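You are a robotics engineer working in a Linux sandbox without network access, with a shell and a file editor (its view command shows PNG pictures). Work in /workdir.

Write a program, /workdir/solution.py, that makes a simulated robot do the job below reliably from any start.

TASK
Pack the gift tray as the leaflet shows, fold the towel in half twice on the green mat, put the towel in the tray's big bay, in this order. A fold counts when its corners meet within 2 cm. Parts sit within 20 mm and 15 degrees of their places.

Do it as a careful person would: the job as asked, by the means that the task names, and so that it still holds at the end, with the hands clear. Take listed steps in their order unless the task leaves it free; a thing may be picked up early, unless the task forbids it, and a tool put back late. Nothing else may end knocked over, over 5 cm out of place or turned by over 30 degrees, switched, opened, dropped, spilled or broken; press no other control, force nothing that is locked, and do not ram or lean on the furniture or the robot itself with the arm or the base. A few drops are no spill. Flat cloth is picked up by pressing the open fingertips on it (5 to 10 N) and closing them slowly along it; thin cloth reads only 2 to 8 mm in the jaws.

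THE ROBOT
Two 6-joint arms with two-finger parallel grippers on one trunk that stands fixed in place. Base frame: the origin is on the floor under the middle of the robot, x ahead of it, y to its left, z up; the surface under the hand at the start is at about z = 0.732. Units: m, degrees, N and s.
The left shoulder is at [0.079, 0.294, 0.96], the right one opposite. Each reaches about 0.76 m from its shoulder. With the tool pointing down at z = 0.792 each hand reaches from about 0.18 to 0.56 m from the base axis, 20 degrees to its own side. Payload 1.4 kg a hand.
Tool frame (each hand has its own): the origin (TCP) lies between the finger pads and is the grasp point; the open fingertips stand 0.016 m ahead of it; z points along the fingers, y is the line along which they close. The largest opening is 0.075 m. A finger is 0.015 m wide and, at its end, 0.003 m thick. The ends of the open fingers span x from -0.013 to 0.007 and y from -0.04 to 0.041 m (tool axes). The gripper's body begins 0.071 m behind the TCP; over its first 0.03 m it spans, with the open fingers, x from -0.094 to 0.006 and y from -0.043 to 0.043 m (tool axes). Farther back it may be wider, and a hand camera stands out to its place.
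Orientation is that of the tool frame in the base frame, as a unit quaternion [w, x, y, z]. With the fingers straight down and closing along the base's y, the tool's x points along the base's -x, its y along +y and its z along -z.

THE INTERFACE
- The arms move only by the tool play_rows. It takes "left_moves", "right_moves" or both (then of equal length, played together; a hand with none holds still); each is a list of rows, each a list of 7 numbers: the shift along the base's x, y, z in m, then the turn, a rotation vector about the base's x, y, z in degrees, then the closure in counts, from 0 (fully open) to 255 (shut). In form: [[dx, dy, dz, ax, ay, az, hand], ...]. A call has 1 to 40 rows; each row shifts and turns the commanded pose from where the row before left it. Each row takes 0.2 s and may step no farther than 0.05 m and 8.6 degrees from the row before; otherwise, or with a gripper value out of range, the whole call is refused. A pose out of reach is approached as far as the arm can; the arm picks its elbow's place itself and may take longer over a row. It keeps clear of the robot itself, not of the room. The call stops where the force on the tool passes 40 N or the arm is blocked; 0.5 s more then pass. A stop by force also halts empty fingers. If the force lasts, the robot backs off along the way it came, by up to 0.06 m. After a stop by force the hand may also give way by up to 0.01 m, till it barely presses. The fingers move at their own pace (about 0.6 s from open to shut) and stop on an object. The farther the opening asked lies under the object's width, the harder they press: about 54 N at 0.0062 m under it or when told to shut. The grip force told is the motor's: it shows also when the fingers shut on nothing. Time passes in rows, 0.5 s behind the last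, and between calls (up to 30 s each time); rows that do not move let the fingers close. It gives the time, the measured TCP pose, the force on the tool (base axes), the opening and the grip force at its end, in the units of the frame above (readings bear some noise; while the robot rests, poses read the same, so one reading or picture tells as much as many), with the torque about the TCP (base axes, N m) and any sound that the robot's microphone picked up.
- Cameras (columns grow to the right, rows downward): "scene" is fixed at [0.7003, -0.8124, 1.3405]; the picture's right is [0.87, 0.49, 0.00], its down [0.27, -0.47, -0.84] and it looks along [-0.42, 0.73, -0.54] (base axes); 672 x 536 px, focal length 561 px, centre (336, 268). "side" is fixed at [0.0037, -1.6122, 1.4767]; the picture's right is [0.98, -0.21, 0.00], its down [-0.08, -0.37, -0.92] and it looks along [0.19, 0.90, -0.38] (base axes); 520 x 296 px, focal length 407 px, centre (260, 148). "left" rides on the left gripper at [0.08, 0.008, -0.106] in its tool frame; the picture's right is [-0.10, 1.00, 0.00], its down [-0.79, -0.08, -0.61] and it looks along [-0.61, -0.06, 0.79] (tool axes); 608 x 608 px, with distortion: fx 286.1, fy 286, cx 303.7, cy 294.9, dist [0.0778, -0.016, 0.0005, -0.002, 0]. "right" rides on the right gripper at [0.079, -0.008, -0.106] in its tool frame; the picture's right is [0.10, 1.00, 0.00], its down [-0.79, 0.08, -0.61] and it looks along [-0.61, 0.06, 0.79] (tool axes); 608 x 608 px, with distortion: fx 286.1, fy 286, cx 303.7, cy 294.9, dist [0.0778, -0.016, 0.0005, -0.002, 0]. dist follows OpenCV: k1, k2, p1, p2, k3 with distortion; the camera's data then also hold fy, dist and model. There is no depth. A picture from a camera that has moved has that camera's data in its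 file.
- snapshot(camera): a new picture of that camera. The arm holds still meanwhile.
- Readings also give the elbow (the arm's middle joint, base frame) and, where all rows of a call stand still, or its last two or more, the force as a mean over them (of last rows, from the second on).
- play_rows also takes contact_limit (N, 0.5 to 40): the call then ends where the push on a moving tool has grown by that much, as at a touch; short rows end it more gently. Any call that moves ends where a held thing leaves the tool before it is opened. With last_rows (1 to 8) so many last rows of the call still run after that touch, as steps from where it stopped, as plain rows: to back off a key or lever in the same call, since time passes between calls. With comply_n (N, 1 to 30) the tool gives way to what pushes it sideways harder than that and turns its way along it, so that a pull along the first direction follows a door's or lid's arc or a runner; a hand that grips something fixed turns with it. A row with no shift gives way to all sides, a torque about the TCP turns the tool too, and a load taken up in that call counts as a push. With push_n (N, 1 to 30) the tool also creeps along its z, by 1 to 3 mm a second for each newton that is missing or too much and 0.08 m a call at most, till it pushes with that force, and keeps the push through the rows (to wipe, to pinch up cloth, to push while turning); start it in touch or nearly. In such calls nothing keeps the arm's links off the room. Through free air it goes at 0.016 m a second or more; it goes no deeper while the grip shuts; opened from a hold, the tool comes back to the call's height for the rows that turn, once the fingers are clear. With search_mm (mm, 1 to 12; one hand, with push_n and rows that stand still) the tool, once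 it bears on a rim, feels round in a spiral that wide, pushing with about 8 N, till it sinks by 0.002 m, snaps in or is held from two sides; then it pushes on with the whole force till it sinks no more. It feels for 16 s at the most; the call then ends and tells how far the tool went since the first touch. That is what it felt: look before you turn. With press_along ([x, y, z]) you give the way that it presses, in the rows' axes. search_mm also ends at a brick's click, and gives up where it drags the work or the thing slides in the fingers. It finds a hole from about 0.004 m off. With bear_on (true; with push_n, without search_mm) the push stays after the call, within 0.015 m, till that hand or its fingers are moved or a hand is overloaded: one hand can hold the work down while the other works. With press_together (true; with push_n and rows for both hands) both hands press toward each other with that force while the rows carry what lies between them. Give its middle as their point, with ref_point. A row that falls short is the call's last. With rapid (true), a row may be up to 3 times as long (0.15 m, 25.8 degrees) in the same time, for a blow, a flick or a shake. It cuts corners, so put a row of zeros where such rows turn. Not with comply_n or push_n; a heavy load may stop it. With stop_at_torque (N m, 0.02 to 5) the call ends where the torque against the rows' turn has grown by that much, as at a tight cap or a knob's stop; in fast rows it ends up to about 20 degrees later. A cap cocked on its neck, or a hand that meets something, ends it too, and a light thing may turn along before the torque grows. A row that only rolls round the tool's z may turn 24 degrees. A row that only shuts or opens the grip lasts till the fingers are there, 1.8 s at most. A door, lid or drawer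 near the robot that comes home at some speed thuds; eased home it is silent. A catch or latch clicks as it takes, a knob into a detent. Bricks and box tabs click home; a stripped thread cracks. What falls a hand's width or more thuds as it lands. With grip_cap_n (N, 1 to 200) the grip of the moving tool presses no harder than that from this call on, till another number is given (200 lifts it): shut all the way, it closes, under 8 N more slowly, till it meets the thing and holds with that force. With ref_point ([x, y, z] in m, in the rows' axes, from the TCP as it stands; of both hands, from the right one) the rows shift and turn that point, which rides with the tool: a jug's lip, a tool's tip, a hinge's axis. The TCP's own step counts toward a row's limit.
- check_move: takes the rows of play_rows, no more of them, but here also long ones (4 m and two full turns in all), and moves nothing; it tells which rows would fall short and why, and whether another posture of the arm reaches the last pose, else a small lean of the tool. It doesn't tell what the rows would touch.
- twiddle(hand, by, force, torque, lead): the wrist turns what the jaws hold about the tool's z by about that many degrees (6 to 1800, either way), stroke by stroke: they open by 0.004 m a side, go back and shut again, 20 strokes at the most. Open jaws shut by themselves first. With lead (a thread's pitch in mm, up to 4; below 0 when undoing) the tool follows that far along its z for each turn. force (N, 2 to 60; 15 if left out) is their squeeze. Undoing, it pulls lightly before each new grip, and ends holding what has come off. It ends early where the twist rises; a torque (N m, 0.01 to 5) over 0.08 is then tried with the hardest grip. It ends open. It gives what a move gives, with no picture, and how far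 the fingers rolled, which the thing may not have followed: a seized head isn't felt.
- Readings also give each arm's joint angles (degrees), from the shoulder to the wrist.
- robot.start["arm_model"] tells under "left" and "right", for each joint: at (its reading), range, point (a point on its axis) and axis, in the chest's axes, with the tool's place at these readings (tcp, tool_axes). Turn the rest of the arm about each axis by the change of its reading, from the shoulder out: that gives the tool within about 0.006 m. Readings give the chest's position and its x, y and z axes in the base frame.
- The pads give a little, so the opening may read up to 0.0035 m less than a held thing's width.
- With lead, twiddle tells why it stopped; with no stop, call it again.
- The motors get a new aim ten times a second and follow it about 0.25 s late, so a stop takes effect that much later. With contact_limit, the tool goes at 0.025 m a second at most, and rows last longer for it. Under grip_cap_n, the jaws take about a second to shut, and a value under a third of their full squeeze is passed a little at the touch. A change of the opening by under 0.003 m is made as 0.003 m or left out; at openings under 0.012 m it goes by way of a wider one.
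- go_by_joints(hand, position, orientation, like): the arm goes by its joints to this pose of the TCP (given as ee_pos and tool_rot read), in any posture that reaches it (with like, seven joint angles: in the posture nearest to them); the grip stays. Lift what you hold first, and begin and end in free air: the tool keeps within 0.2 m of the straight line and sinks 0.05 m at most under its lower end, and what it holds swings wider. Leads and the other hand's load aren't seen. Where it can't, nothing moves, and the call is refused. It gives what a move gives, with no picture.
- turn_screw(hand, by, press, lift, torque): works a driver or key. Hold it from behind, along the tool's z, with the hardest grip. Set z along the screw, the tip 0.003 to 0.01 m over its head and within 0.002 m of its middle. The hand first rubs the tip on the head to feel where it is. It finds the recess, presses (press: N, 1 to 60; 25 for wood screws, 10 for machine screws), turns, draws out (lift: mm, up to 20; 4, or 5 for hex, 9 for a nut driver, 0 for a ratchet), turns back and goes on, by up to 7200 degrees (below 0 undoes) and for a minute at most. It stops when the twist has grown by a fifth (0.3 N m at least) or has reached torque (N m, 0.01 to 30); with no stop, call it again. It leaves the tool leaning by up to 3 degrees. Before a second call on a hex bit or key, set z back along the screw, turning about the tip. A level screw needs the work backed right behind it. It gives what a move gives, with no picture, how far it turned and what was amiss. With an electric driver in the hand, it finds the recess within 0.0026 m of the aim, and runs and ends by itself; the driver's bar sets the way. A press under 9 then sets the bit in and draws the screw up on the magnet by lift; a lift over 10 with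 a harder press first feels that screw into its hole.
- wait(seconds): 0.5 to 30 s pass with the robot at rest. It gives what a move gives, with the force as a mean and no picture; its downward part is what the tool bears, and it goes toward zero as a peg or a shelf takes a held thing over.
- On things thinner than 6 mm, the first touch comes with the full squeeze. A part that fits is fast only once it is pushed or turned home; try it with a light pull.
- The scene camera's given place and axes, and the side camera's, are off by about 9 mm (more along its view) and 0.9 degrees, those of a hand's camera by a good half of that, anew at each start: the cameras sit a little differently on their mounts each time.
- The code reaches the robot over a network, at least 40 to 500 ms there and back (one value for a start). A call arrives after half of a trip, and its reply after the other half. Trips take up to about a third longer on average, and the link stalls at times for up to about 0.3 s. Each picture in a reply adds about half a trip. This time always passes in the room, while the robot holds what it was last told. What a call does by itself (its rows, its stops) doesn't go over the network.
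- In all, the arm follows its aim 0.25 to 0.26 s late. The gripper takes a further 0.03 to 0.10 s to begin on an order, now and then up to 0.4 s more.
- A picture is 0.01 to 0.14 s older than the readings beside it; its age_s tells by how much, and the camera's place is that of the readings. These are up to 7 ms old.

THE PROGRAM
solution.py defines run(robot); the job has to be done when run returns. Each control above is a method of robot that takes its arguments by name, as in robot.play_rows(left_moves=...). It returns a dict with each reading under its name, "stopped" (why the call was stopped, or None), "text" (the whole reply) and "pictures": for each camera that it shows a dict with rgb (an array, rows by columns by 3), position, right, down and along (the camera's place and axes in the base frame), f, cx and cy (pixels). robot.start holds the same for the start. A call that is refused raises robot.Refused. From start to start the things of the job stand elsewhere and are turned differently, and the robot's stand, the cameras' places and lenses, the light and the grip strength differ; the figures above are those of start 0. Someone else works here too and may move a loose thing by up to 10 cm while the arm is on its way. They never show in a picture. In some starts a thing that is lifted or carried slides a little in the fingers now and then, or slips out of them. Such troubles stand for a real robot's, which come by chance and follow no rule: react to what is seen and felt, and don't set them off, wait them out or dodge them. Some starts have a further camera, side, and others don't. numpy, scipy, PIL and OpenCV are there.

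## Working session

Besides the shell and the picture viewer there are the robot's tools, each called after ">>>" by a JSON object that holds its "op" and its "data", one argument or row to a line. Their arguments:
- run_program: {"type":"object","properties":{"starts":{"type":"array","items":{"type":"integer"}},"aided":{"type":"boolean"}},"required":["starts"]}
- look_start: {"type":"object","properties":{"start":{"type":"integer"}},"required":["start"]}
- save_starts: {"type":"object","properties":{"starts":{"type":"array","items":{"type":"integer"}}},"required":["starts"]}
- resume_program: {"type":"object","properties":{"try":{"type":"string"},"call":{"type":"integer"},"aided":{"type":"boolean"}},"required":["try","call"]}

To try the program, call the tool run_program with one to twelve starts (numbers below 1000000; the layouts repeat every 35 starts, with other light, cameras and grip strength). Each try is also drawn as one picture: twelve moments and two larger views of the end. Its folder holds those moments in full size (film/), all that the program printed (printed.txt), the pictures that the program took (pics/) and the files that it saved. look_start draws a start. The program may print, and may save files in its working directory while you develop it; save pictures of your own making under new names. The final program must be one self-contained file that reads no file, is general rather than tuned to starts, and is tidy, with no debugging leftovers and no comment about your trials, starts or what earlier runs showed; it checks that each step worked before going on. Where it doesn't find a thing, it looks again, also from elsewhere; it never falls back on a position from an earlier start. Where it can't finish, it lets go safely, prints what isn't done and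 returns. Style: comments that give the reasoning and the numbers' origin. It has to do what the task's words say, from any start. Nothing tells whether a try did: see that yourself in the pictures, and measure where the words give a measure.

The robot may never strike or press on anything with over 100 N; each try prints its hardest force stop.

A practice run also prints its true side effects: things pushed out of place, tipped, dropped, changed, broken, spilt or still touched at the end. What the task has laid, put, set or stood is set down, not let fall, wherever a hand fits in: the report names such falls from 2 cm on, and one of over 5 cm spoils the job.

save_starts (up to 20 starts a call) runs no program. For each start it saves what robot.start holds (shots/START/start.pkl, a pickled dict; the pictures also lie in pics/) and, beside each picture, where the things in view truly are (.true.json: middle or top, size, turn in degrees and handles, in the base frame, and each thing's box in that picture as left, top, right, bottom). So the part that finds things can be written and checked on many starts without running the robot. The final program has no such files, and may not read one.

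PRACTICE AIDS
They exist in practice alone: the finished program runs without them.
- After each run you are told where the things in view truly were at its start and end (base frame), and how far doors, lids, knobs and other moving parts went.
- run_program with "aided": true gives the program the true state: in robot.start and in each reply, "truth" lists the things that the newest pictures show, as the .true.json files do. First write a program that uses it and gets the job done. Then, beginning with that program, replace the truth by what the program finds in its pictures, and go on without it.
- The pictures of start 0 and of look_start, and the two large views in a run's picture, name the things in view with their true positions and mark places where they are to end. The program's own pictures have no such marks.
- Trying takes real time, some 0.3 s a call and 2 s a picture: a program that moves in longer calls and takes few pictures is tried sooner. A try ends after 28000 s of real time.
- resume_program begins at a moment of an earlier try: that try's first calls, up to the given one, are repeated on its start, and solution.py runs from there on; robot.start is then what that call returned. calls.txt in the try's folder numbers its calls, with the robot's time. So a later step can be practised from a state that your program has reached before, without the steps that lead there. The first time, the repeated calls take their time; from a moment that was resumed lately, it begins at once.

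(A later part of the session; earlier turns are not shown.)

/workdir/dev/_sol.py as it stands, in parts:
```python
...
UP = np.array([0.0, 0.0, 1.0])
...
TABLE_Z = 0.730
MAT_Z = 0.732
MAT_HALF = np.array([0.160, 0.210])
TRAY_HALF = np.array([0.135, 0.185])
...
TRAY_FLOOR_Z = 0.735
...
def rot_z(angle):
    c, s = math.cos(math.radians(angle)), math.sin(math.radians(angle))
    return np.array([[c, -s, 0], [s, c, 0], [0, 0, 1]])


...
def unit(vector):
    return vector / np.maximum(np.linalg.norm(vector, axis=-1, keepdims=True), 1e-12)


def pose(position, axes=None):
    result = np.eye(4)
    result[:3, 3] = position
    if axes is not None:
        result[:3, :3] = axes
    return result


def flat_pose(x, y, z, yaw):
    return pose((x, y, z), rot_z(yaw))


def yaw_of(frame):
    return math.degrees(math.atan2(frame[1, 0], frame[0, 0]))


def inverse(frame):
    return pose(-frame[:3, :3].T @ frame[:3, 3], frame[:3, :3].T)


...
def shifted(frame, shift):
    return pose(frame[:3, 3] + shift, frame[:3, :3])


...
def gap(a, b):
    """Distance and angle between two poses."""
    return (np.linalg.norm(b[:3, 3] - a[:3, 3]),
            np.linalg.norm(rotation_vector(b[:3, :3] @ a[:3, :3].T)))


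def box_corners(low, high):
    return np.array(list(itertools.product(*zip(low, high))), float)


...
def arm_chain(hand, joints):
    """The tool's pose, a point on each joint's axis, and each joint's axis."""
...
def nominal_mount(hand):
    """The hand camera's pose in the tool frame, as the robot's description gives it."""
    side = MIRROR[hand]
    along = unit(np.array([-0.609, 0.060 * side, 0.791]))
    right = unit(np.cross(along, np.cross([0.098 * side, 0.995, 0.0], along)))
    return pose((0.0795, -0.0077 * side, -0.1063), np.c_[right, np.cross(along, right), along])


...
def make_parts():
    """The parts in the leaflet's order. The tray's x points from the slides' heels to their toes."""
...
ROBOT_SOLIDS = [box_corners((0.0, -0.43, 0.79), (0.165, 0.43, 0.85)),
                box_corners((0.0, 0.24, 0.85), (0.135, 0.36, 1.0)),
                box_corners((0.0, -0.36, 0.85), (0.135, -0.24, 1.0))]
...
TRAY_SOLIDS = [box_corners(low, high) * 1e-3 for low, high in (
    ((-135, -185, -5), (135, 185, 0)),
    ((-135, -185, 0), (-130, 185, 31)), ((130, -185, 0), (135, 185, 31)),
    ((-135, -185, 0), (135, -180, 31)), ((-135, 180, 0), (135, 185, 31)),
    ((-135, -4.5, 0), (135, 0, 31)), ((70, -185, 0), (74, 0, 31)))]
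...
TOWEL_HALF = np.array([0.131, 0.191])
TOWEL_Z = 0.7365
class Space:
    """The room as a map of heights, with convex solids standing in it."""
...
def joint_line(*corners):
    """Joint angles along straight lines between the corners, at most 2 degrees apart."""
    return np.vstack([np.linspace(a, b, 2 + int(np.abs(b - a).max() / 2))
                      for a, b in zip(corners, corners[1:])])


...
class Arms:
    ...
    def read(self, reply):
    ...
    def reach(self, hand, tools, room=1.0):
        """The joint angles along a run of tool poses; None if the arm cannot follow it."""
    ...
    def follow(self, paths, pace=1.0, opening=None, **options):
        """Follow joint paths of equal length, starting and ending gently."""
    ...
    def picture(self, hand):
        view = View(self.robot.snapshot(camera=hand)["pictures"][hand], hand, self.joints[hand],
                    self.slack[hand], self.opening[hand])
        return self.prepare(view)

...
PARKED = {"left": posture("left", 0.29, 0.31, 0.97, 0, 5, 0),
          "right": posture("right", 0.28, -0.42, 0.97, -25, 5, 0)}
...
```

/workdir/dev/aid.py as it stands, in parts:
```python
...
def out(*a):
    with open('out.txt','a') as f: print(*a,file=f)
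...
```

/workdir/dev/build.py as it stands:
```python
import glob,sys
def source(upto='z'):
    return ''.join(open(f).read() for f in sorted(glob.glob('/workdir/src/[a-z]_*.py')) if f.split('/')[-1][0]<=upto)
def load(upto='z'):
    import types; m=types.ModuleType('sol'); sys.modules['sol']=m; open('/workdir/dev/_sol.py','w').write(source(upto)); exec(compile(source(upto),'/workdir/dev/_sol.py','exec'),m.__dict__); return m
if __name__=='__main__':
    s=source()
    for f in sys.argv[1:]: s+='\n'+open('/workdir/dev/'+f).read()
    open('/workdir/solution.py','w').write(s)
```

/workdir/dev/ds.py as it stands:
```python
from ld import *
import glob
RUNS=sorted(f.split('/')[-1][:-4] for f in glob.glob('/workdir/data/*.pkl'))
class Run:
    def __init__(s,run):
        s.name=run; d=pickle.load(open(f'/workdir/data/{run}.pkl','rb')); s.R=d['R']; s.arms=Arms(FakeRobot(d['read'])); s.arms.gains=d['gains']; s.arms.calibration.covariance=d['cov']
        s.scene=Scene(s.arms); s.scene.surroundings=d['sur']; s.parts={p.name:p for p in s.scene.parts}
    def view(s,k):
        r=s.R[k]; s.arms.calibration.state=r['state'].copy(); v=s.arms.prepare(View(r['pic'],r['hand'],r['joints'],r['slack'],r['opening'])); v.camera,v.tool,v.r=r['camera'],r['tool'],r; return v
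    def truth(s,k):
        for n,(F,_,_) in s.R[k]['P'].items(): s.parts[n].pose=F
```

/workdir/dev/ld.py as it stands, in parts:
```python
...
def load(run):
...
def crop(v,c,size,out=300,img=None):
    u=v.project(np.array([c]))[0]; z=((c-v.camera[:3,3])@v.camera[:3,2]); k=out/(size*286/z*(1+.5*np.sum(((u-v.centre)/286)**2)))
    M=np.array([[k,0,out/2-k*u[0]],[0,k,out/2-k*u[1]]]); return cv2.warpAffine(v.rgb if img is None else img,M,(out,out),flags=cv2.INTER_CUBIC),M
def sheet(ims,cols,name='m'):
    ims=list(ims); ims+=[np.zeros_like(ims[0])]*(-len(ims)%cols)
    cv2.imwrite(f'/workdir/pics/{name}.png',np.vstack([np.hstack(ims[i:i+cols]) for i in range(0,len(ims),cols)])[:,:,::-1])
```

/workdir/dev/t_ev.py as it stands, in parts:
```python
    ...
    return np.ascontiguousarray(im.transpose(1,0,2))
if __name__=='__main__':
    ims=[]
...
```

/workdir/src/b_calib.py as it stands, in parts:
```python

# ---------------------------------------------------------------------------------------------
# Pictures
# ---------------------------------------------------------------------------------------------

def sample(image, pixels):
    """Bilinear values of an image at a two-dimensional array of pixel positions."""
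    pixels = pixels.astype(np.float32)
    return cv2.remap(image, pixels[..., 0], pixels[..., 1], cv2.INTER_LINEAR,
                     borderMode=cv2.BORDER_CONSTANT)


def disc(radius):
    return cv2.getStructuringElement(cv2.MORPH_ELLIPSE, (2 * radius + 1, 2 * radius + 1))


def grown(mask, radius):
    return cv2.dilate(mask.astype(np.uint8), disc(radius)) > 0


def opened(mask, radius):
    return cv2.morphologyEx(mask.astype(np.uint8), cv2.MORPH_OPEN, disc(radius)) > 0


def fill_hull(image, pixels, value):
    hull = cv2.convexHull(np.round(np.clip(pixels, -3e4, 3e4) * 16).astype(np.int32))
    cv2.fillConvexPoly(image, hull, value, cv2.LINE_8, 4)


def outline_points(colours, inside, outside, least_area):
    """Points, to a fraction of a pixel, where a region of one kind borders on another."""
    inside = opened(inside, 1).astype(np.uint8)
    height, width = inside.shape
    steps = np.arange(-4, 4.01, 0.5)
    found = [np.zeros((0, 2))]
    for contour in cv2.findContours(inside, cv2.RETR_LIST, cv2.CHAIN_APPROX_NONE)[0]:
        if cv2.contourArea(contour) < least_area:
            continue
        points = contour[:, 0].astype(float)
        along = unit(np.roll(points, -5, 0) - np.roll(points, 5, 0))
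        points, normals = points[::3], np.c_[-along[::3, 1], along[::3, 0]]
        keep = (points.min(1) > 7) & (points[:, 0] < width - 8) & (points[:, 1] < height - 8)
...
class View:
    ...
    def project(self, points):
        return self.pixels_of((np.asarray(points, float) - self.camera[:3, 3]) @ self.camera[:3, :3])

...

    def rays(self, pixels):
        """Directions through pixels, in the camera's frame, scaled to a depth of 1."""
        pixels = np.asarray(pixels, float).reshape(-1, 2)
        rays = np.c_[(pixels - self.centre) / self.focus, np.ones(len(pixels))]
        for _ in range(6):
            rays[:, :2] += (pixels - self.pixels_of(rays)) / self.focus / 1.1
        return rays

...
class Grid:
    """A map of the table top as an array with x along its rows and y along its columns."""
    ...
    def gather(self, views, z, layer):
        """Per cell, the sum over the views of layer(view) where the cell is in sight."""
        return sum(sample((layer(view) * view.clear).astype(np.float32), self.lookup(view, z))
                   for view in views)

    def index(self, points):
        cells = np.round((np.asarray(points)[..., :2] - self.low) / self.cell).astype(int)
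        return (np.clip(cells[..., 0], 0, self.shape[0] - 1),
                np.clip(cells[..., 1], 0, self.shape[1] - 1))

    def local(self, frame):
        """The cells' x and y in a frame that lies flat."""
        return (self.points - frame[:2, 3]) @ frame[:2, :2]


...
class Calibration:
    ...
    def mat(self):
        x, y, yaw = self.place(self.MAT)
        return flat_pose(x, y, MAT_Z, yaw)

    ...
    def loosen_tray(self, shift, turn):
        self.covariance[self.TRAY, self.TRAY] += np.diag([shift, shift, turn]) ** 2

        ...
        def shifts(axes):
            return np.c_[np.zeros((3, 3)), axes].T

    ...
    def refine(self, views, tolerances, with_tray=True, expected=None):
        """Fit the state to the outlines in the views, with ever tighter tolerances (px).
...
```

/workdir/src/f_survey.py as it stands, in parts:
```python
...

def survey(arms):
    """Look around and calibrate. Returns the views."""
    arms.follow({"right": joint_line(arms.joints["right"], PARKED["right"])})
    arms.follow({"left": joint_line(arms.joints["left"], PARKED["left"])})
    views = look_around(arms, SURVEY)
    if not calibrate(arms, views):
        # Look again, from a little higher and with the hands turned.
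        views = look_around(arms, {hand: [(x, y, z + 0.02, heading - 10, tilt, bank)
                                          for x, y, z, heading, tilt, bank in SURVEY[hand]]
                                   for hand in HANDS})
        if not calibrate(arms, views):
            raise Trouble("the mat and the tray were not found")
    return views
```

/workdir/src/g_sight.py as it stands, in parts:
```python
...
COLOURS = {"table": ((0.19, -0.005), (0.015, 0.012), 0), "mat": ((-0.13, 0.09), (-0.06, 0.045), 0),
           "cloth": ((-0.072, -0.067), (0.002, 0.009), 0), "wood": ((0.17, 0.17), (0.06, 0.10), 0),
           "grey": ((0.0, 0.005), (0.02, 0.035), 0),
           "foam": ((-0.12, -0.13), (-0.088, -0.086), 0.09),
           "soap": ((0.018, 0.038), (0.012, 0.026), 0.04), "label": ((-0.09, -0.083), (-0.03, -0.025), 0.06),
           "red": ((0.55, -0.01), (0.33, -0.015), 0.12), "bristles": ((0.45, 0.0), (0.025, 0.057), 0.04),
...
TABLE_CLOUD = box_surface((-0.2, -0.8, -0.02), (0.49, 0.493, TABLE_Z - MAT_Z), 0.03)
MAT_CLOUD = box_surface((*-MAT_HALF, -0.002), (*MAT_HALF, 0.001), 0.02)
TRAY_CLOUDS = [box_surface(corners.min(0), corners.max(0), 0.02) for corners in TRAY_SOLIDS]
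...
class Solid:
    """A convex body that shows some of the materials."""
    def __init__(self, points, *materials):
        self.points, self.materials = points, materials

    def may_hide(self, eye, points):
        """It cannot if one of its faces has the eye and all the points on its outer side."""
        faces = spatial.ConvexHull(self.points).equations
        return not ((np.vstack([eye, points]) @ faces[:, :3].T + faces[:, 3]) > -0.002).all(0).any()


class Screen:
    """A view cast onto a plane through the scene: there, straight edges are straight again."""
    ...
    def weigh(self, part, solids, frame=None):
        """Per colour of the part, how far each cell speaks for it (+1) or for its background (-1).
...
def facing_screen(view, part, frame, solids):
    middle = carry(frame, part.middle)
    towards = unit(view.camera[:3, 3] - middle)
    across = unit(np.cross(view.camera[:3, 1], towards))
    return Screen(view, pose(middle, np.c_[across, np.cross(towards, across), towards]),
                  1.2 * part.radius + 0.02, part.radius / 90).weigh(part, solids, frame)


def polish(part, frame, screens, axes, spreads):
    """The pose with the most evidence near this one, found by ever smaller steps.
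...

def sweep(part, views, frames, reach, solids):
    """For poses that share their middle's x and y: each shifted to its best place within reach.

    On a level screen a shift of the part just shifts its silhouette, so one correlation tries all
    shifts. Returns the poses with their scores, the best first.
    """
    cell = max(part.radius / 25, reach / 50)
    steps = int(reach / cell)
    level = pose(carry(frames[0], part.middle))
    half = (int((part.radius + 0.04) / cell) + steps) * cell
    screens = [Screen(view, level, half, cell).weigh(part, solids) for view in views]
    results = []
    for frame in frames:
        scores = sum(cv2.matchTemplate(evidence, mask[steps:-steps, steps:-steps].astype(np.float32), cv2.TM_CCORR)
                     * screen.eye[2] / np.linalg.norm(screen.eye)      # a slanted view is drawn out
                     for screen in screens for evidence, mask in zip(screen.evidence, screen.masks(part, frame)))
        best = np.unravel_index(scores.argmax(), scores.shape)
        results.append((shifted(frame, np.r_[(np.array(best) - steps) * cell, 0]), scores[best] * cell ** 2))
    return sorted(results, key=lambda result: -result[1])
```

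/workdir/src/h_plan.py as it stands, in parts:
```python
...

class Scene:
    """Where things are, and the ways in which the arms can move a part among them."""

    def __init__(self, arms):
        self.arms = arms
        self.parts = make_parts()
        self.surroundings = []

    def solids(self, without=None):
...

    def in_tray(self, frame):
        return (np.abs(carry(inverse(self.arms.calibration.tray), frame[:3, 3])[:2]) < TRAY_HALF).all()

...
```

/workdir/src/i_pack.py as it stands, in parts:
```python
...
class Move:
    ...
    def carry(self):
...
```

View /workdir/pics/m.png

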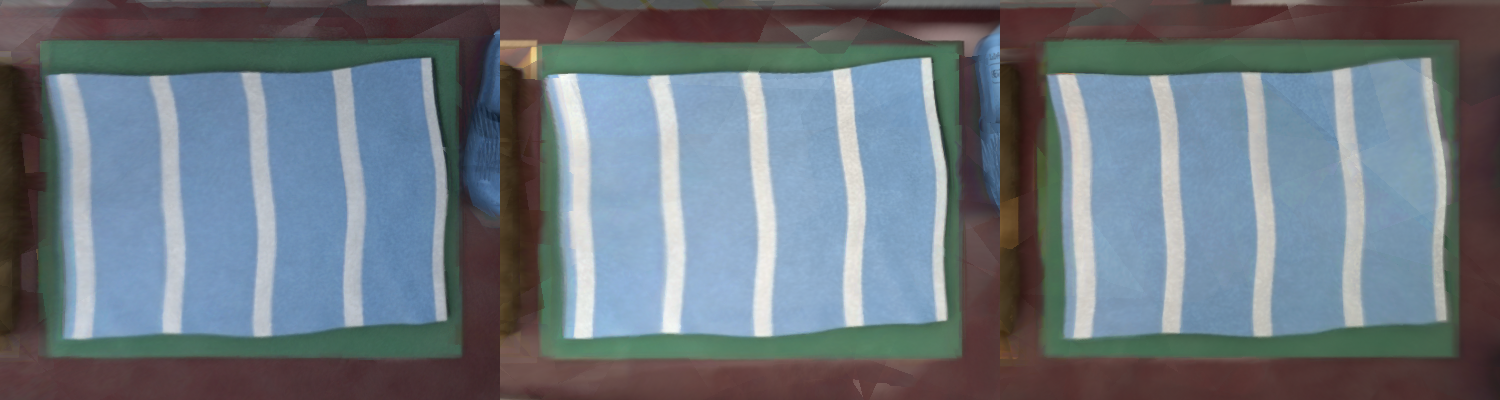

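```bash
cd /workdir; cp -r src src_020; python3 - <<'E'
import re
s=open('src/g_sight.py').read()
s=s.replace('''           "cloth": ((-0.072, -0.067), (0.002, 0.009), 0), "wood": ((0.17, 0.17), (0.06, 0.10), 0),
           "grey": ((0.0, 0.005), (0.02, 0.035), 0),''','''           "cloth": ((-0.078, -0.073), (-0.05, -0.045), 0), "stripe": ((-0.05, -0.045), (0.003, 0.01), 0),
           "wood": ((0.17, 0.17), (0.06, 0.10), 0), "grey": ((0.0, 0.005), (0.02, 0.035), 0),''')
s=s.replace('''"soap": ((0.018, 0.038), (0.012, 0.026), 0.04)''','''"soap": ((0.018, 0.038), (-0.015, -0.005), 0.04)''')
s=s.replace('''        self.points, self.materials = points, materials

''','''        self.points, self.materials = points, materials
        self.faces = spatial.ConvexHull(points).equations

''').replace('''        faces = spatial.ConvexHull(self.points).equations
        return not ((np.vstack([eye, points]) @ faces[:, :3].T + faces[:, 3]) > -0.002).all(0).any()''','''        heights = np.vstack([eye, points]) @ self.faces[:, :3].T + self.faces[:, 3]
        return not (heights > -0.003).all(0).any()''')
s=s.replace('''def sweep(part, views, frames, reach, solids):
    """For poses that share their middle's x and y: each shifted to its best place within reach.

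    On a level screen a shift of the part just shifts its silhouette, so one correlation tries all
    shifts. Returns the poses with their scores, the best first.
    """
    cell = max(part.radius / 25, reach / 50)
    steps = int(reach / cell)
    level = pose(carry(frames[0], part.middle))
    half = (int((part.radius + 0.04) / cell) + steps) * cell
    screens = [Screen(view, level, half, cell).weigh(part, solids) for view in views]
''','''def likely_spots(part, views, middle, reach, solids):
    """Where around `middle`, and at its height, the views agree on the part's colours; best first."""
    screens = [Screen(view, pose(middle), reach, 0.005).weigh(part, solids) for view in views]
    evidence = sum(np.max(screen.evidence, axis=0) for screen in screens)
    evidence = cv2.GaussianBlur(evidence, (0, 0), part.radius / 4 / 0.005)
    peaks = (evidence == cv2.dilate(evidence, disc(int(part.radius / 0.005)))) & (evidence > 0.1)
    spots = screens[0].grid.points[peaks][np.argsort(-evidence[peaks])]
    return [middle + np.r_[spot, 0] for spot in spots]


def sweep(part, views, frames, solids):
    """For poses that share their middle's x and y: each shifted to its best place nearby.

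    On a level screen a shift of the part just shifts its silhouette, so one correlation tries all
    shifts. Returns the poses, the best first.
    """
    cell = part.radius / 25
    steps = int((0.015 + part.radius / 3) / cell)
    level = pose(carry(frames[0], part.middle))
    half = (int((part.radius + 0.04) / cell) + steps) * cell
    screens = [Screen(view, level, half, cell).weigh(part, solids, frames[0]) for view in views]
''').replace('''        results.append((shifted(frame, np.r_[(np.array(best) - steps) * cell, 0]), scores[best] * cell ** 2))
    return sorted(results, key=lambda result: -result[1])''','''        results.append((shifted(frame, np.r_[(np.array(best) - steps) * cell, 0]), scores[best]))
    return [frame for frame, _ in sorted(results, key=lambda result: -result[1])]''')
open('src/g_sight.py','w').write(s)

s=open('src/f_survey.py').read()
s=s.replace('''def survey(arms):''','''def find_stripes(views, calibration):
    """The towel's white stripes, each as the points of a thin solid with 4 mm to spare."""
    grid = Grid(calibration.mat[:2, 3] - 0.25, calibration.mat[:2, 3] + 0.25, 0.002)
    white = grid.gather(views, TOWEL_Z, lambda view: 1.0 - 2 * (view.green | view.blue | view.table)) > 0
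    white &= (np.abs(grid.local(calibration.mat)) < MAT_HALF).all(-1)
    labels, count = ndimage.label(grown(opened(white, 1), 2))
    stripes = [grid.points[labels == k + 1] for k in range(count)]
    return [np.vstack([np.c_[points, np.full(len(points), z)] for z in (MAT_Z, MAT_Z + 0.003)])
            for points in stripes if len(points) > 200]


def survey(arms):''')
open('src/f_survey.py','w').write(s)

s=open('src/h_plan.py').read()
a=s.index('class Scene:'); b=s.index('    def in_tray(')
head=s[:a]; plan=s[b:]
scene='''

# ---------------------------------------------------------------------------------------------
# Keeping track of the parts
# ---------------------------------------------------------------------------------------------

Match = collections.namedtuple("Match", "score pose quality seen")
# How far (m, degrees) a part may plausibly be from where it is expected, along and about x, y, z.
STANDING = (0.02, 0.02, 0, 0, 0, 20)
LEANING = (0.02, 0.02, 0.01, 12, 12, 20)
IN_JAWS = (0.008, 0.001, 0.008, 1.5, 8, 1.5)      # in tool axes: it slides and turns between the pads
GOOD_MATCH = 0.3         # the mean evidence under a silhouette that is in the right place


class Scene:
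    """Where things are."""

    def __init__(self, arms):
        self.arms = arms
        self.parts = make_parts()
        self.surroundings, self.stripes = [], []

    def fixtures(self):
        calibration = self.arms.calibration
        solids = [carry(calibration.tray, corners) for corners in TRAY_SOLIDS]
        solids.append(carry(calibration.mat, box_corners((*-MAT_HALF, -0.002), (*MAT_HALF, 0))))
        solids.append(carry(calibration.mat, box_corners((*-TOWEL_HALF, 0), (*TOWEL_HALF, TOWEL_Z - MAT_Z))))
        return solids

    def others(self, part):
        return [other for other in self.parts if other is not part and other.pose is not None]

    def space(self, without=None):
        parts = [corners for part in self.others(without) for corners in part.solids()]
        return Space(self.fixtures() + parts + self.surroundings + ROBOT_SOLIDS)

    def backdrop(self, without=None):
        """What the cameras see around a part, from back to front."""
        calibration = self.arms.calibration
        solids = [Solid(carry(calibration.mat, TABLE_CLOUD), "table")]
        solids += [Solid(carry(calibration.mat, MAT_CLOUD), "mat", "cloth")]
        solids += [Solid(points, "mat", "cloth", "stripe") for points in self.stripes]
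        solids += [Solid(carry(calibration.tray, cloud), "wood") for cloud in TRAY_CLOUDS]
        for part in self.others(without):
            solids += [Solid(corners, colour) for corners, (colour, _) in zip(part.solids(), part.pieces)]
        return solids

    def in_tray(self, frame):
        return (np.abs(carry(inverse(self.arms.calibration.tray), frame[:3, 3])[:2]) < TRAY_HALF).all()

    def rested(self, part, frame):
        """This pose, lowered or raised till the part stands on what is under its middle."""
        on_mat = np.abs(carry(inverse(self.arms.calibration.mat) @ frame, part.middle)[:2])
        ground = (TRAY_FLOOR_Z if self.in_tray(frame) else TOWEL_Z if (on_mat < TOWEL_HALF).all()
                  else MAT_Z if (on_mat < MAT_HALF).all() else TABLE_Z)
        return shifted(frame, (ground - carry(frame, part.corners)[:, 2].min()) * UP)

    def match(self, part, frame, views, solids, spreads=STANDING, axes=np.eye(3)):
        """The pose near this one that fits the views best, and how well it does."""
        for _ in range(3):
            screens = [facing_screen(view, part, frame, solids) for view in views]
            before, (frame, score) = frame, polish(part, frame, screens, axes, spreads)
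            if gap(before, frame)[0] < 0.008:
                break
        areas = np.array([screen.areas(part, frame) for screen in screens])
        return Match(score, frame, score / (areas[:, 0].sum() + 1e-9), (areas[:, 0] / areas[:, 1]).max())

    def find(self, part, views, around, reach, attitudes=(np.eye(3),)):
        """The best match for the part within reach of a point, turned in any way about the vertical."""
        solids, matches = self.backdrop(part), []
        middle = np.r_[around[:2], TABLE_Z + part.middle[2]]
        for spot in likely_spots(part, views, middle, reach, solids)[:3]:
            near = sorted(views, key=lambda view: -view.shows(spot))[:4]
            near = [view for view in near if view.shows(spot)]
            turns = [rot_z(yaw) @ attitude for attitude in attitudes for yaw in range(0, 360, 10)]
            frames = [self.rested(part, pose(spot - turn @ part.middle, turn)) for turn in turns]
            if near:
                best = sweep(part, near, frames, solids)[0]
                matches.append(self.match(part, self.rested(part, best), near, solids))
        return max(matches, key=lambda match: match.quality, default=None)

    def look(self, hand):
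        view = self.arms.picture(hand)
        self.arms.calibration.loosen_tray(1.0, 0.2)     # it slides easily when a part touches it
        self.arms.calibration.refine([view], (3, 2, 1, 1))
        return view
'''
open('src/h_scene.py','w').write(scene)
open('src/i_plan.py','w').write(head+'class Planner:\n'+plan)
E
rm src/h_plan.py; mv src/i_pack.py src/j_pack.py
python3 - <<'E'
s=open('/workdir/src/b_calib.py').read()
s=s.replace('''    def rays(self, pixels):''','''    def shows(self, point):
        """How large things look at this point (1/m); 0 if it is out of sight."""
        column, row = np.round(self.project(point)).astype(int)
        inside = 20 < column < self.width - 20 and 20 < row < self.height - 20
        return 1 / np.linalg.norm(point - self.camera[:3, 3]) if inside and self.clear[row, column] else 0.0

    def rays(self, pixels):''')
open('/workdir/src/b_calib.py','w').write(s)
s=open('/workdir/dev/ds.py').read()
s=s.replace("    def view(s,k):","""    def survey(s):
        V=[s.view(k) for k in range(15)]; s.scene.stripes=find_stripes(V,s.arms.calibration); return V
    def view(s,k):""")
s+='''def err(part,F,T):
    """error of F against truth T: base-frame shift of the middle (mm), yaw, tilt"""
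    if len(part.turns)>1: T=min((T@flat_pose(0,0,0,u) for u in ((0,180) if len(part.turns)==2 else range(0,360,2))),key=lambda f:gap(f,F)[1])
    return np.r_[(carry(F,part.middle)-carry(T,part.middle))*1e3,yaw_of(inverse(T)@F) if len(part.turns)<3 else 0,np.degrees(np.arccos(np.clip(F[2,2],-1,1)))]
'''
open('/workdir/dev/ds.py','w').write(s)
E
cd dev; cat > t_rest.py <<'E'
from ds import *
import sys
rng=np.random.default_rng(0); rows=[]
for run in RUNS[int(sys.argv[1])::2]:
    if run=='018_start0': continue
    D=Run(run); D.survey(); sc=D.scene
    for k,r in enumerate(D.R):
        if r['kind']!='rest' or r['joints'][2]<31 or r['P'][r['part']][1]>2: continue
        v=D.view(k); D.truth(k); p=D.parts[r['part']]; T=p.pose; t=time.time()
        F=sc.rested(p,T@flat_pose(*rng.normal(0,.003,2),0,rng.normal(0,3)))
        m=sc.match(p,F,[v],sc.backdrop(p)); e=err(p,m.pose,T)
        d=unit((T[:3,3]-v.camera[:3,3])*(1,1,0)); where='tray' if sc.in_tray(T) else 'towel' if T[2,3]>.734 else 'table'
        rows.append((run,k,p.name,where,e[:3]@d,e[:3]@np.cross(UP,d),e[3],m.quality,m.seen,time.time()-t,np.linalg.norm(T[:3,3]-v.camera[:3,3])))
pickle.dump(rows,open(f'/tmp/rest{sys.argv[1]}.pkl','wb'))
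E
cat > t_rest2.py <<'E'
import pickle,numpy as np
np.set_printoptions(linewidth=200,suppress=True,precision=2)
R=sum((pickle.load(open(f'/tmp/rest{k}.pkl','rb')) for k in (0,1)),[])
for n in ['left slide','right slide','soap','brush','bottle']:
    for w in ('table','towel','tray'):
        S=[r for r in R if r[2]==n and r[3]==w]
        if not S: continue
        A=np.array([r[4:] for r in S]); print('%-11s %-5s n%d mean'%(n,w,len(S)),A[:,:3].mean(0),'sd',A[:,:3].std(0),'q',np.percentile(A[:,3],[0,10,50]),'seen',np.percentile(A[:,4],[0,50]),'t%.1f'%A[:,5].mean(),'bad',['%s:%d'%(r[0],r[1]) for r in S if np.hypot(r[4],r[5])>4 or abs(r[6])>4][:5])
E
(python3 t_rest.py 0 & python3 t_rest.py 1; wait); python3 t_rest2.py
```

```text
left slide  table n49 mean [ 0.44  1.48 -0.05] sd [2.08 1.   0.59] q [0.95 0.97 0.98] seen [0.64 0.95] t0.0 bad ['018_start18:15', '018_start18:16', '018_start18:18', '018_start18:20', '018_start10:17']
left slide  towel n24 mean [-1.61  0.33 -0.48] sd [4.08 1.7  1.47] q [0.28 0.43 0.64] seen [0.66 1.  ] t0.1 bad ['020_start1:20', '020_start5:20', '020_start8:20', '020_start4:20', '020_start7:20']
left slide  tray  n8 mean [3.87 0.79 0.24] sd [1.12 0.97 0.52] q [0.66 0.83 0.94] seen [0.99 1.  ] t0.0 bad ['020_start5:26', '020_start4:26', '020_start7:26', '020_start9:41']
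right slide table n52 mean [-0.42  0.42  0.23] sd [0.57 0.52 0.41] q [0.95 0.96 0.98] seen [0.66 1.  ] t0.0 bad []
right slide towel n24 mean [ 0.49  0.72 -0.79] sd [1.65 1.3  1.58] q [0.25 0.32 0.53] seen [0.65 1.  ] t0.1 bad ['020_start8:32']
right slide tray  n8 mean [ 4.47 -0.35  0.68] sd [0.84 1.07 0.43] q [0.71 0.84 0.93] seen [1. 1.] t0.1 bad ['020_start5:38', '020_start11:38', '020_start4:38', '020_start7:38', '020_start9:53']
soap        table n21 mean [-0.17 -0.75 -0.04] sd [4.35 3.74 0.76] q [0.44 0.65 0.8 ] seen [0.76 1.  ] t0.1 bad ['020_start5:39', '020_start5:40', '020_start4:41', '020_start9:54', '020_start9:55']
soap        towel n30 mean [ 0.12 -0.28 -0.05] sd [1.55 0.82 0.53] q [0.28 0.46 0.53] seen [1. 1.] t0.1 bad ['020_start9:66']
soap        tray  n9 mean [ 1.23  1.44 -0.01] sd [1.26 0.97 0.56] q [0.33 0.52 0.85] seen [0.75 0.82] t0.1 bad ['018_start18:49']
brush       table n24 mean [-3.02  0.85  0.22] sd [4.21 1.21 0.92] q [0.66 0.76 0.88] seen [0.97 1.  ] t0.1 bad ['018_start18:51', '020_start1:55', '020_start5:51', '020_start5:52', '020_start5:54']
brush       towel n33 mean [ 2.63 -0.03 -0.09] sd [1.18 0.92 0.92] q [0.56 0.61 0.71] seen [1. 1.] t0.1 bad ['018_start18:57', '020_start5:58', '020_start11:56', '020_start7:56', '020_start7:58']
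brush       tray  n10 mean [-3.09  0.3   0.18] sd [3.3  1.17 1.4 ] q [0.41 0.42 0.64] seen [0.61 0.77] t0.1 bad ['020_start2:62', '020_start5:64', '020_start11:62']
bottle      table n21 mean [-1.68  0.28  0.  ] sd [5.56 0.7  0.  ] q [0.58 0.75 0.8 ] seen [0.96 1.  ] t0.1 bad ['020_start4:64', '020_start4:65']
bottle      towel n35 mean [ 0.48 -0.21  0.  ] sd [0.74 0.76 0.  ] q [0.48 0.64 0.72] seen [1. 1.] t0.1 bad []
bottle      tray  n11 mean [-1.53  1.28  0.  ] sd [1.14 1.21 0.  ] q [0.37 0.45 0.65] seen [0.92 0.96] t0.1 bad []
```

```bash
cd /workdir/dev; cat > t_show.py <<'E'
from ds import *
import sys
def draw(v,p,frames,size=300):
    c=carry(frames[0],p.middle); im,M=crop(v,c,2.6*p.radius,size)
    for F,col in zip(frames,((255,255,0),(255,0,0),(0,255,0))):
        for pts in p.solids(F):
            u=v.project(pts)@M[:,:2].T+M[:,2]; cv2.polylines(im,[cv2.convexHull(np.clip(u,-3e3,3e3).astype(np.int32))],True,col,1)
    return im
if __name__=='__main__':
  ims=[]
  for a in sys.argv[1:]:
    run,idx=a.split(':'); D=Run(run); D.survey(); sc=D.scene
    for k in map(int,idx.split(',')):
        v=D.view(k); D.truth(k); p=D.parts[v.r['part']]; T=p.pose; B=sc.backdrop(p)
        m=sc.match(p,sc.rested(p,T),[v],B); m2=sc.match(p,sc.rested(p,T),[v],B,(.02,.02,.005,0,0,20)); im=draw(v,p,[T,m.pose])
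        d=T[:3,3]-v.camera[:3,3]; print(run,k,p.name,'J',v.joints.round(),'elev %d'%np.degrees(np.arcsin(-unit(d)[2])),err(p,m.pose,T).round(1),'%.2f'%m.quality,err(p,m2.pose,T).round(1),'%.2f'%m2.quality)
        cv2.putText(im,'%s %d'%(run[9:],k),(3,14),0,.5,(255,255,0),1); ims.append(im)
  sheet(ims,4)
E
python3 t_show.py 020_start5:39,51,20,26 020_start4:41,64 020_start9:54 018_start18:51,15,57 020_start2:62 020_start1:55
```

```text
020_start5 39 soap J [-12.  63.  43.  46.  81. -27.] elev 50 [-4.5  3.5  0.  -0.   0. ] 0.77 [-3.5  3.5 -1.  -0.   0. ] 0.79
020_start5 51 brush J [-10.  70.  34.  39. 125.  30.] elev 39 [-6.  -3.5  0.   0.8  0. ] 0.86 [-4.   0.  -1.5  0.8  0. ] 0.90
020_start5 20 left slide J [ 36.  33.  99.  35.  78. -50.] elev 60 [-0.5  3.  -0.5  0.9  0. ] 0.81 [-0.5  3.  -0.5  0.9  0. ] 0.81
020_start5 26 left slide J [-17.  18. 124.  19.  83. -15.] elev 48 [ 3.5  1.   0.  -0.3  0. ] 0.97 [ 3.   0.5  1.5 -0.3  0. ] 0.95
020_start4 41 soap J [  3.  74.  36.  40. 101.  13.] elev 37 [9.  3.5 0.  0.8 0. ] 0.89 [11.5  3.5 -1.5  0.8  0. ] 0.93
020_start4 64 bottle J [16. 67. 38. 39. 92.  0.] elev 46 [-23.5  10.    0.    0.    0. ] 0.58 [-12.5   5.  -11.    0.    0. ] 0.00
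020_start9 54 soap J [ -3.  71.  35.  45. 132.  56.] elev 36 [14.   6.   0.   0.8  0. ] 0.86 [11.  2.  4.  0.  0.] 0.85
018_start18 51 brush J [  8.  67.  47.  48. 105.  41.] elev 42 [-4.   0.   0.  -0.8  0. ] 0.88 [-5.  -0.5  1.5 -0.   0. ] 0.86
018_start18 15 left slide J [ -8.  19. 116.  26.  85. -13.] elev 63 [ 3.5  1.5  0.  -0.3  0. ] 1.00 [ 2.   1.5  2.  -0.   0. ] 0.99
018_start18 57 brush J [ 29.  38. 102.  16.  80. -18.] elev 40 [ 2.5  3.5 -0.5  0.   0. ] 0.73 [ 4.5  5.5 -3.5  0.   0. ] 0.79
020_start2 62 brush J [-28.  54.  62.  54. 107.  64.] elev 54 [0.  4.  0.  0.8 0. ] 0.64 [ 0.   7.5 -3.5  0.   0. ] 0.75
020_start1 55 brush J [ 11.  37. 103.  24.  86. -18.] elev 47 [-3.5  3.   0.   1.6  0. ] 0.88 [-5.   4.   1.5  0.8  0. ] 0.85
```

View /workdir/pics/m.png

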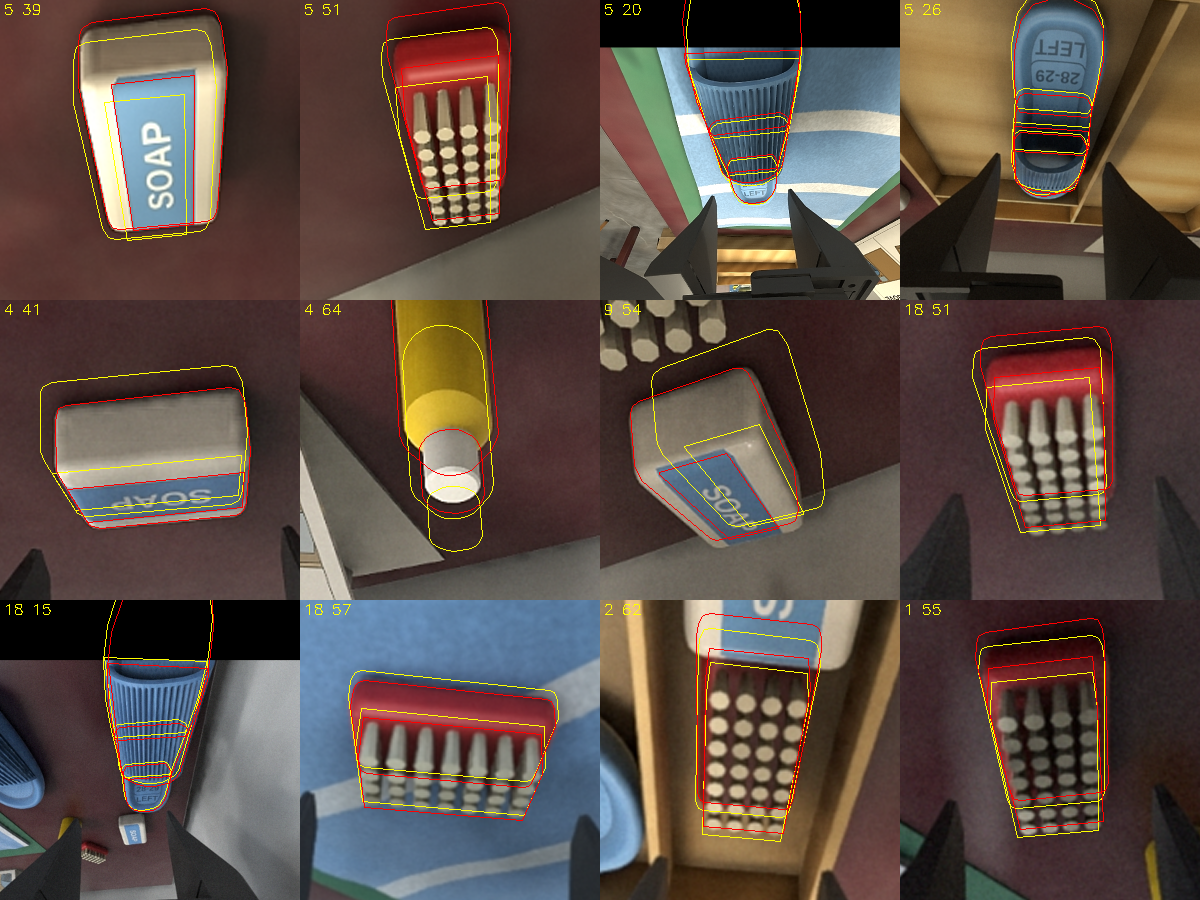

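```bash
cd /workdir; cat > dev/e9.py <<'E'
def experiment(tap,arms):
    arms.follow({"right": joint_line(arms.joints["right"], PARKED["right"])})
    for J,pace in (((10,66,38,39,92,0),1.0),((10,69,29,49,70,-30),1.0),((10,66,38,39,92,0),.5),((10,60,48,35,92,0),1.0)):
        J=np.array(J,float); J[1]-=6
        arms.follow({"left": joint_line(arms.joints["left"], PARKED["left"])})
        arms.follow({'left':joint_line(arms.joints['left'],J)},pace=pace); out('GOAL',arm_chain('left',J)[0][:3,3],J)
        for k in range(4):
            v=arms.picture('left'); p=tap.log[-1]['pic']; out('  cam',p['position'],p['age_s'],'pred',carry(arm_chain('left',arms.joints['left'])[0],nominal_mount('left')[:3,3]))
            if k: 
                r=tap.robot.wait(seconds=0.5); arms.read(r); out('  wait',r['t'],r['left_ee_pos'],r['left_joint angles'],r['left_contact_force'])
E
python3 dev/build.py aid.py e9.py
```

```text
(no output)
```

>>> {"op": "run_program", "data": {
  "starts": [7],
  "aided": true
}}

```text
start 7: the program ran to its end; ended at 45 s after 37 calls; force stops 0; side effects: none; picture: runs/021_start7/film.png
truly, at the start (base frame, m): blue left-foot slide middle [0.39, 0.355, 0.761], turned 88.0 degrees; blue right-foot slide middle [0.369, 0.239, 0.761], turned -93.0 degrees; soap bar middle [0.673, 0.227, 0.743], turned 135.0 degrees; nail brush middle [0.395, 0.442, 0.743], turned 90.0 degrees; bubble bath middle [0.683, 0.145, 0.766], turned 74.0 degrees; towel middle [0.445, -0.014, 0.735], its own corners [[0.32, -0.217, 0.735], [0.582, -0.201, 0.736], [0.564, 0.181, 0.735], [0.302, 0.165, 0.735]], 100% lying open; green mat top [0.445, -0.015, 0.732], turned -90.0 degrees; tray's big bay top [0.445, -0.35, 0.735], turned -90.0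 degrees
truly, at the end (base frame, m): blue left-foot slide middle [0.39, 0.355, 0.761], turned 88.0 degrees; blue right-foot slide middle [0.369, 0.239, 0.761], turned -93.0 degrees; soap bar middle [0.673, 0.227, 0.743], turned 135.0 degrees; nail brush middle [0.395, 0.442, 0.743], turned 90.0 degrees; bubble bath middle [0.683, 0.145, 0.766], turned 74.0 degrees; towel middle [0.445, -0.014, 0.735], its own corners [[0.32, -0.217, 0.735], [0.582, -0.201, 0.736], [0.564, 0.181, 0.735], [0.302, 0.165, 0.735]], 100% lying open; green mat top [0.445, -0.015, 0.732], turned -90.0 degrees; tray's big bay top [0.445, -0.35, 0.735], turned -90.0 degrees; gift tray middle [0.445, -0.44, 0.748], turned -90.0 degrees; leaflet middle [0.794, -0.147, 0.863], turned -86.0 degrees; small grey right-foot slide middle [0.505, -0.717, 0.761], turned 93.0 degrees
```

```bash
cd /workdir; cut -c1-200 runs/021_start7/out.txt | grep -v snap; cd dev; python3 - <<'E'
from ld import *
L=pickle.load(open('/workdir/runs/021_start7/log.pkl','rb'))['log']
for g in range(4):
    ref=cv2.cvtColor(L[4*g+3]['pic']['rgb'],cv2.COLOR_RGB2GRAY)
    for k in range(3):
        a=cv2.cvtColor(L[4*g+k]['pic']['rgb'],cv2.COLOR_RGB2GRAY); p=cv2.goodFeaturesToTrack(ref[:250],60,.03,8); q,st,_=cv2.calcOpticalFlowPyrLK(ref,a,p,None,winSize=(25,25),maxLevel=4); d=(q-p)[st[:,0]>0,0]
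        print(g,k,np.median(d,0).round(1),np.percentile(np.hypot(*d.T),80).round(1),end=' | ')
    print()
E
```

```text
#1 t3.0 (0+2.7) 12  r [0.2795, -0.42, 0.9707] [-28   0 106  69  90  -3] F [5.7, -0.8, 2.2] w 0.075 0.0  
#2 t4.8 (3+1.9) 6  l [0.2879, 0.3093, 0.9713] [ -2  -4 110  70  90  -2] F [2.2, -0.8, 1.4] w 0.075 0.0  
#3 t8.0 (5+3.4) 13  l [0.683, 0.1954, 0.9092] [10 60 38 39 92  0] F [-9.2, 1.7, -1.6] w 0.075 0.0  
GOAL [0.6828 0.1961 0.9118] [10. 60. 38. 39. 92.  0.]
  cam [0.5547 0.2217 0.9329] 0.018 pred [0.5551 0.222  0.933 ]
  cam [0.5547 0.2217 0.9329] 0.044 pred [0.5551 0.222  0.933 ]
  wait 9.5 [0.6831, 0.1955, 0.9094] [10.1, 60.3, 0.0, 37.9, 38.9, 92.0, -0.1] [-4.7, 1.0, -1.9]
  cam [0.5548 0.2218 0.9331] 0.019 pred [0.5551 0.222  0.9334]
  wait 10.7 [0.6832, 0.1955, 0.9095] [10.1, 60.3, 0.0, 37.9, 38.9, 92.0, -0.1] [-4.8, 1.2, -2.6]
  cam [0.5549 0.2218 0.9331] 0.041 pred [0.5551 0.222  0.9334]
  wait 12.1 [0.6832, 0.1954, 0.9096] [10.1, 60.3, 0.0, 37.9, 38.9, 92.0, -0.1] [-4.2, 0.5, -2.2]
#8 t15.3 (17+3.4) 13  l [0.2929, 0.3112, 0.9716] [ -2  -4 110  69  90  -2] F [1.8, -0.1, -1.3] w 0.075 0.0  
#9 t18.6 (21+3.5) 13  l [0.663, 0.1585, 0.9197] [ 10  61  33  48  70 -30] F [-13.0, 2.6, -3.3] w 0.075 0.1  
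GOAL [0.6666 0.1561 0.9226] [ 10.  63.  29.  49.  70. -30.]
  cam [0.5746 0.2543 0.9454] 0.032 pred [0.5746 0.2547 0.9451]
  cam [0.5769 0.2547 0.948 ] 0.034 pred [0.5746 0.2547 0.9451]
  wait 20.0 [0.6652, 0.1583, 0.9243] [9.8, 61.8, 0.0, 30.9, 48.1, 70.0, -29.6] [-5.2, 0.5, -0.3]
  cam [0.5762 0.2541 0.9488] 0.043 pred [0.5769 0.2543 0.9488]
  wait 21.3 [0.6652, 0.1582, 0.9243] [9.8, 61.8, 0.0, 30.9, 48.1, 70.0, -29.6] [-6.0, 1.0, -1.6]
  cam [0.5762 0.2541 0.9488] 0.031 pred [0.5769 0.2543 0.9488]
  wait 22.5 [0.6652, 0.1582, 0.9244] [9.8, 61.8, 0.0, 30.9, 48.1, 70.0, -29.6] [-4.5, 0.6, -0.9]
#14 t25.8 (33+2.6) 13  l [0.2908, 0.3072, 0.9655] [ -2  -4 111  68  89  -3] F [2.2, -0.1, 1.1] w 0.075 0.1  
#15 t30.9 (35+4.4) 23  l [0.6816, 0.1978, 0.9163] [10 59 39 38 92  0] F [13.6, -1.7, 1.5] w 0.075 0.1  
GOAL [0.6828 0.1961 0.9118] [10. 60. 38. 39. 92.  0.]
  cam [0.5523 0.2234 0.9379] 0.018 pred [0.5531 0.2239 0.9394]
  cam [0.5522 0.2233 0.9376] 0.021 pred [0.5531 0.2239 0.9394]
  wait 32.4 [0.6809, 0.198, 0.914] [9.9, 58.8, 0.0, 39.7, 38.4, 92.3, 0.2] [3.7, -1.1, 1.1]
  cam [0.5522 0.2233 0.9375] 0.043 pred [0.5526 0.2239 0.938 ]
  wait 33.6 [0.6808, 0.198, 0.9139] [9.9, 58.8, 0.0, 39.7, 38.4, 92.3, 0.2] [1.5, 0.2, 1.4]
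  cam [0.5521 0.2233 0.9375] 0.031 pred [0.5526 0.2239 0.938 ]
  wait 34.9 [0.6808, 0.198, 0.9139] [10.0, 58.8, 0.0, 39.7, 38.4, 92.3, 0.2] [2.5, -0.8, -0.1]
#20 t38.1 (48+3.2) 13  l [0.2909, 0.3088, 0.9681] [ -2  -4 110  68  90  -2] F [3.1, -1.0, 0.6] w 0.075 0.0  
#21 t41.3 (51+3.7) 13  l [0.6671, 0.1998, 0.9207] [10 53 48 35 92  0] F [-3.7, 1.5, 0.8] w 0.075 0.1  
GOAL [0.6691 0.1985 0.9174] [10. 54. 48. 35. 92.  0.]
  cam [0.5386 0.2264 0.9449] 0.016 pred [0.5394 0.227  0.945 ]
  cam [0.5386 0.2265 0.945 ] 0.042 pred [0.5394 0.227  0.945 ]
  wait 42.8 [0.6672, 0.1999, 0.9208] [9.8, 53.3, 0.0, 48.4, 35.3, 91.7, -0.1] [-5.0, 1.4, -1.0]
  cam [0.5386 0.2264 0.945 ] 0.041 pred [0.5394 0.227  0.945 ]
  wait 44.0 [0.6672, 0.1999, 0.9209] [9.8, 53.3, 0.0, 48.4, 35.3, 91.7, -0.1] [-5.0, 1.3, -0.1]
  cam [0.5386 0.2264 0.945 ] 0.039 pred [0.5394 0.227  0.945 ]
  wait 45.3 [0.6672, 0.1998, 0.9209] [9.8, 53.3, 0.0, 48.4, 35.3, 91.7, -0.1] [-5.4, 0.4, -1.0]
0 0 [-0.1  0.4] 0.8 | 0 1 [0.  0.4] 0.6 | 0 2 [-0.1  0.2] 0.6 | 
1 0 [ 5.9 10.5] 17.7 | 1 1 [0.6 2. ] 2.8 | 1 2 [0.  0.3] 0.9 | 
2 0 [-0.2 -0.3] 1.4 | 2 1 [-0.2 -0.2] 0.4 | 2 2 [-0. -0.] 1.1 | 
3 0 [-0.1  0.3] 1.3 | 3 1 [-0.1  0.4] 1.1 | 3 2 [-0.1  0.2] 0.5 | 
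```

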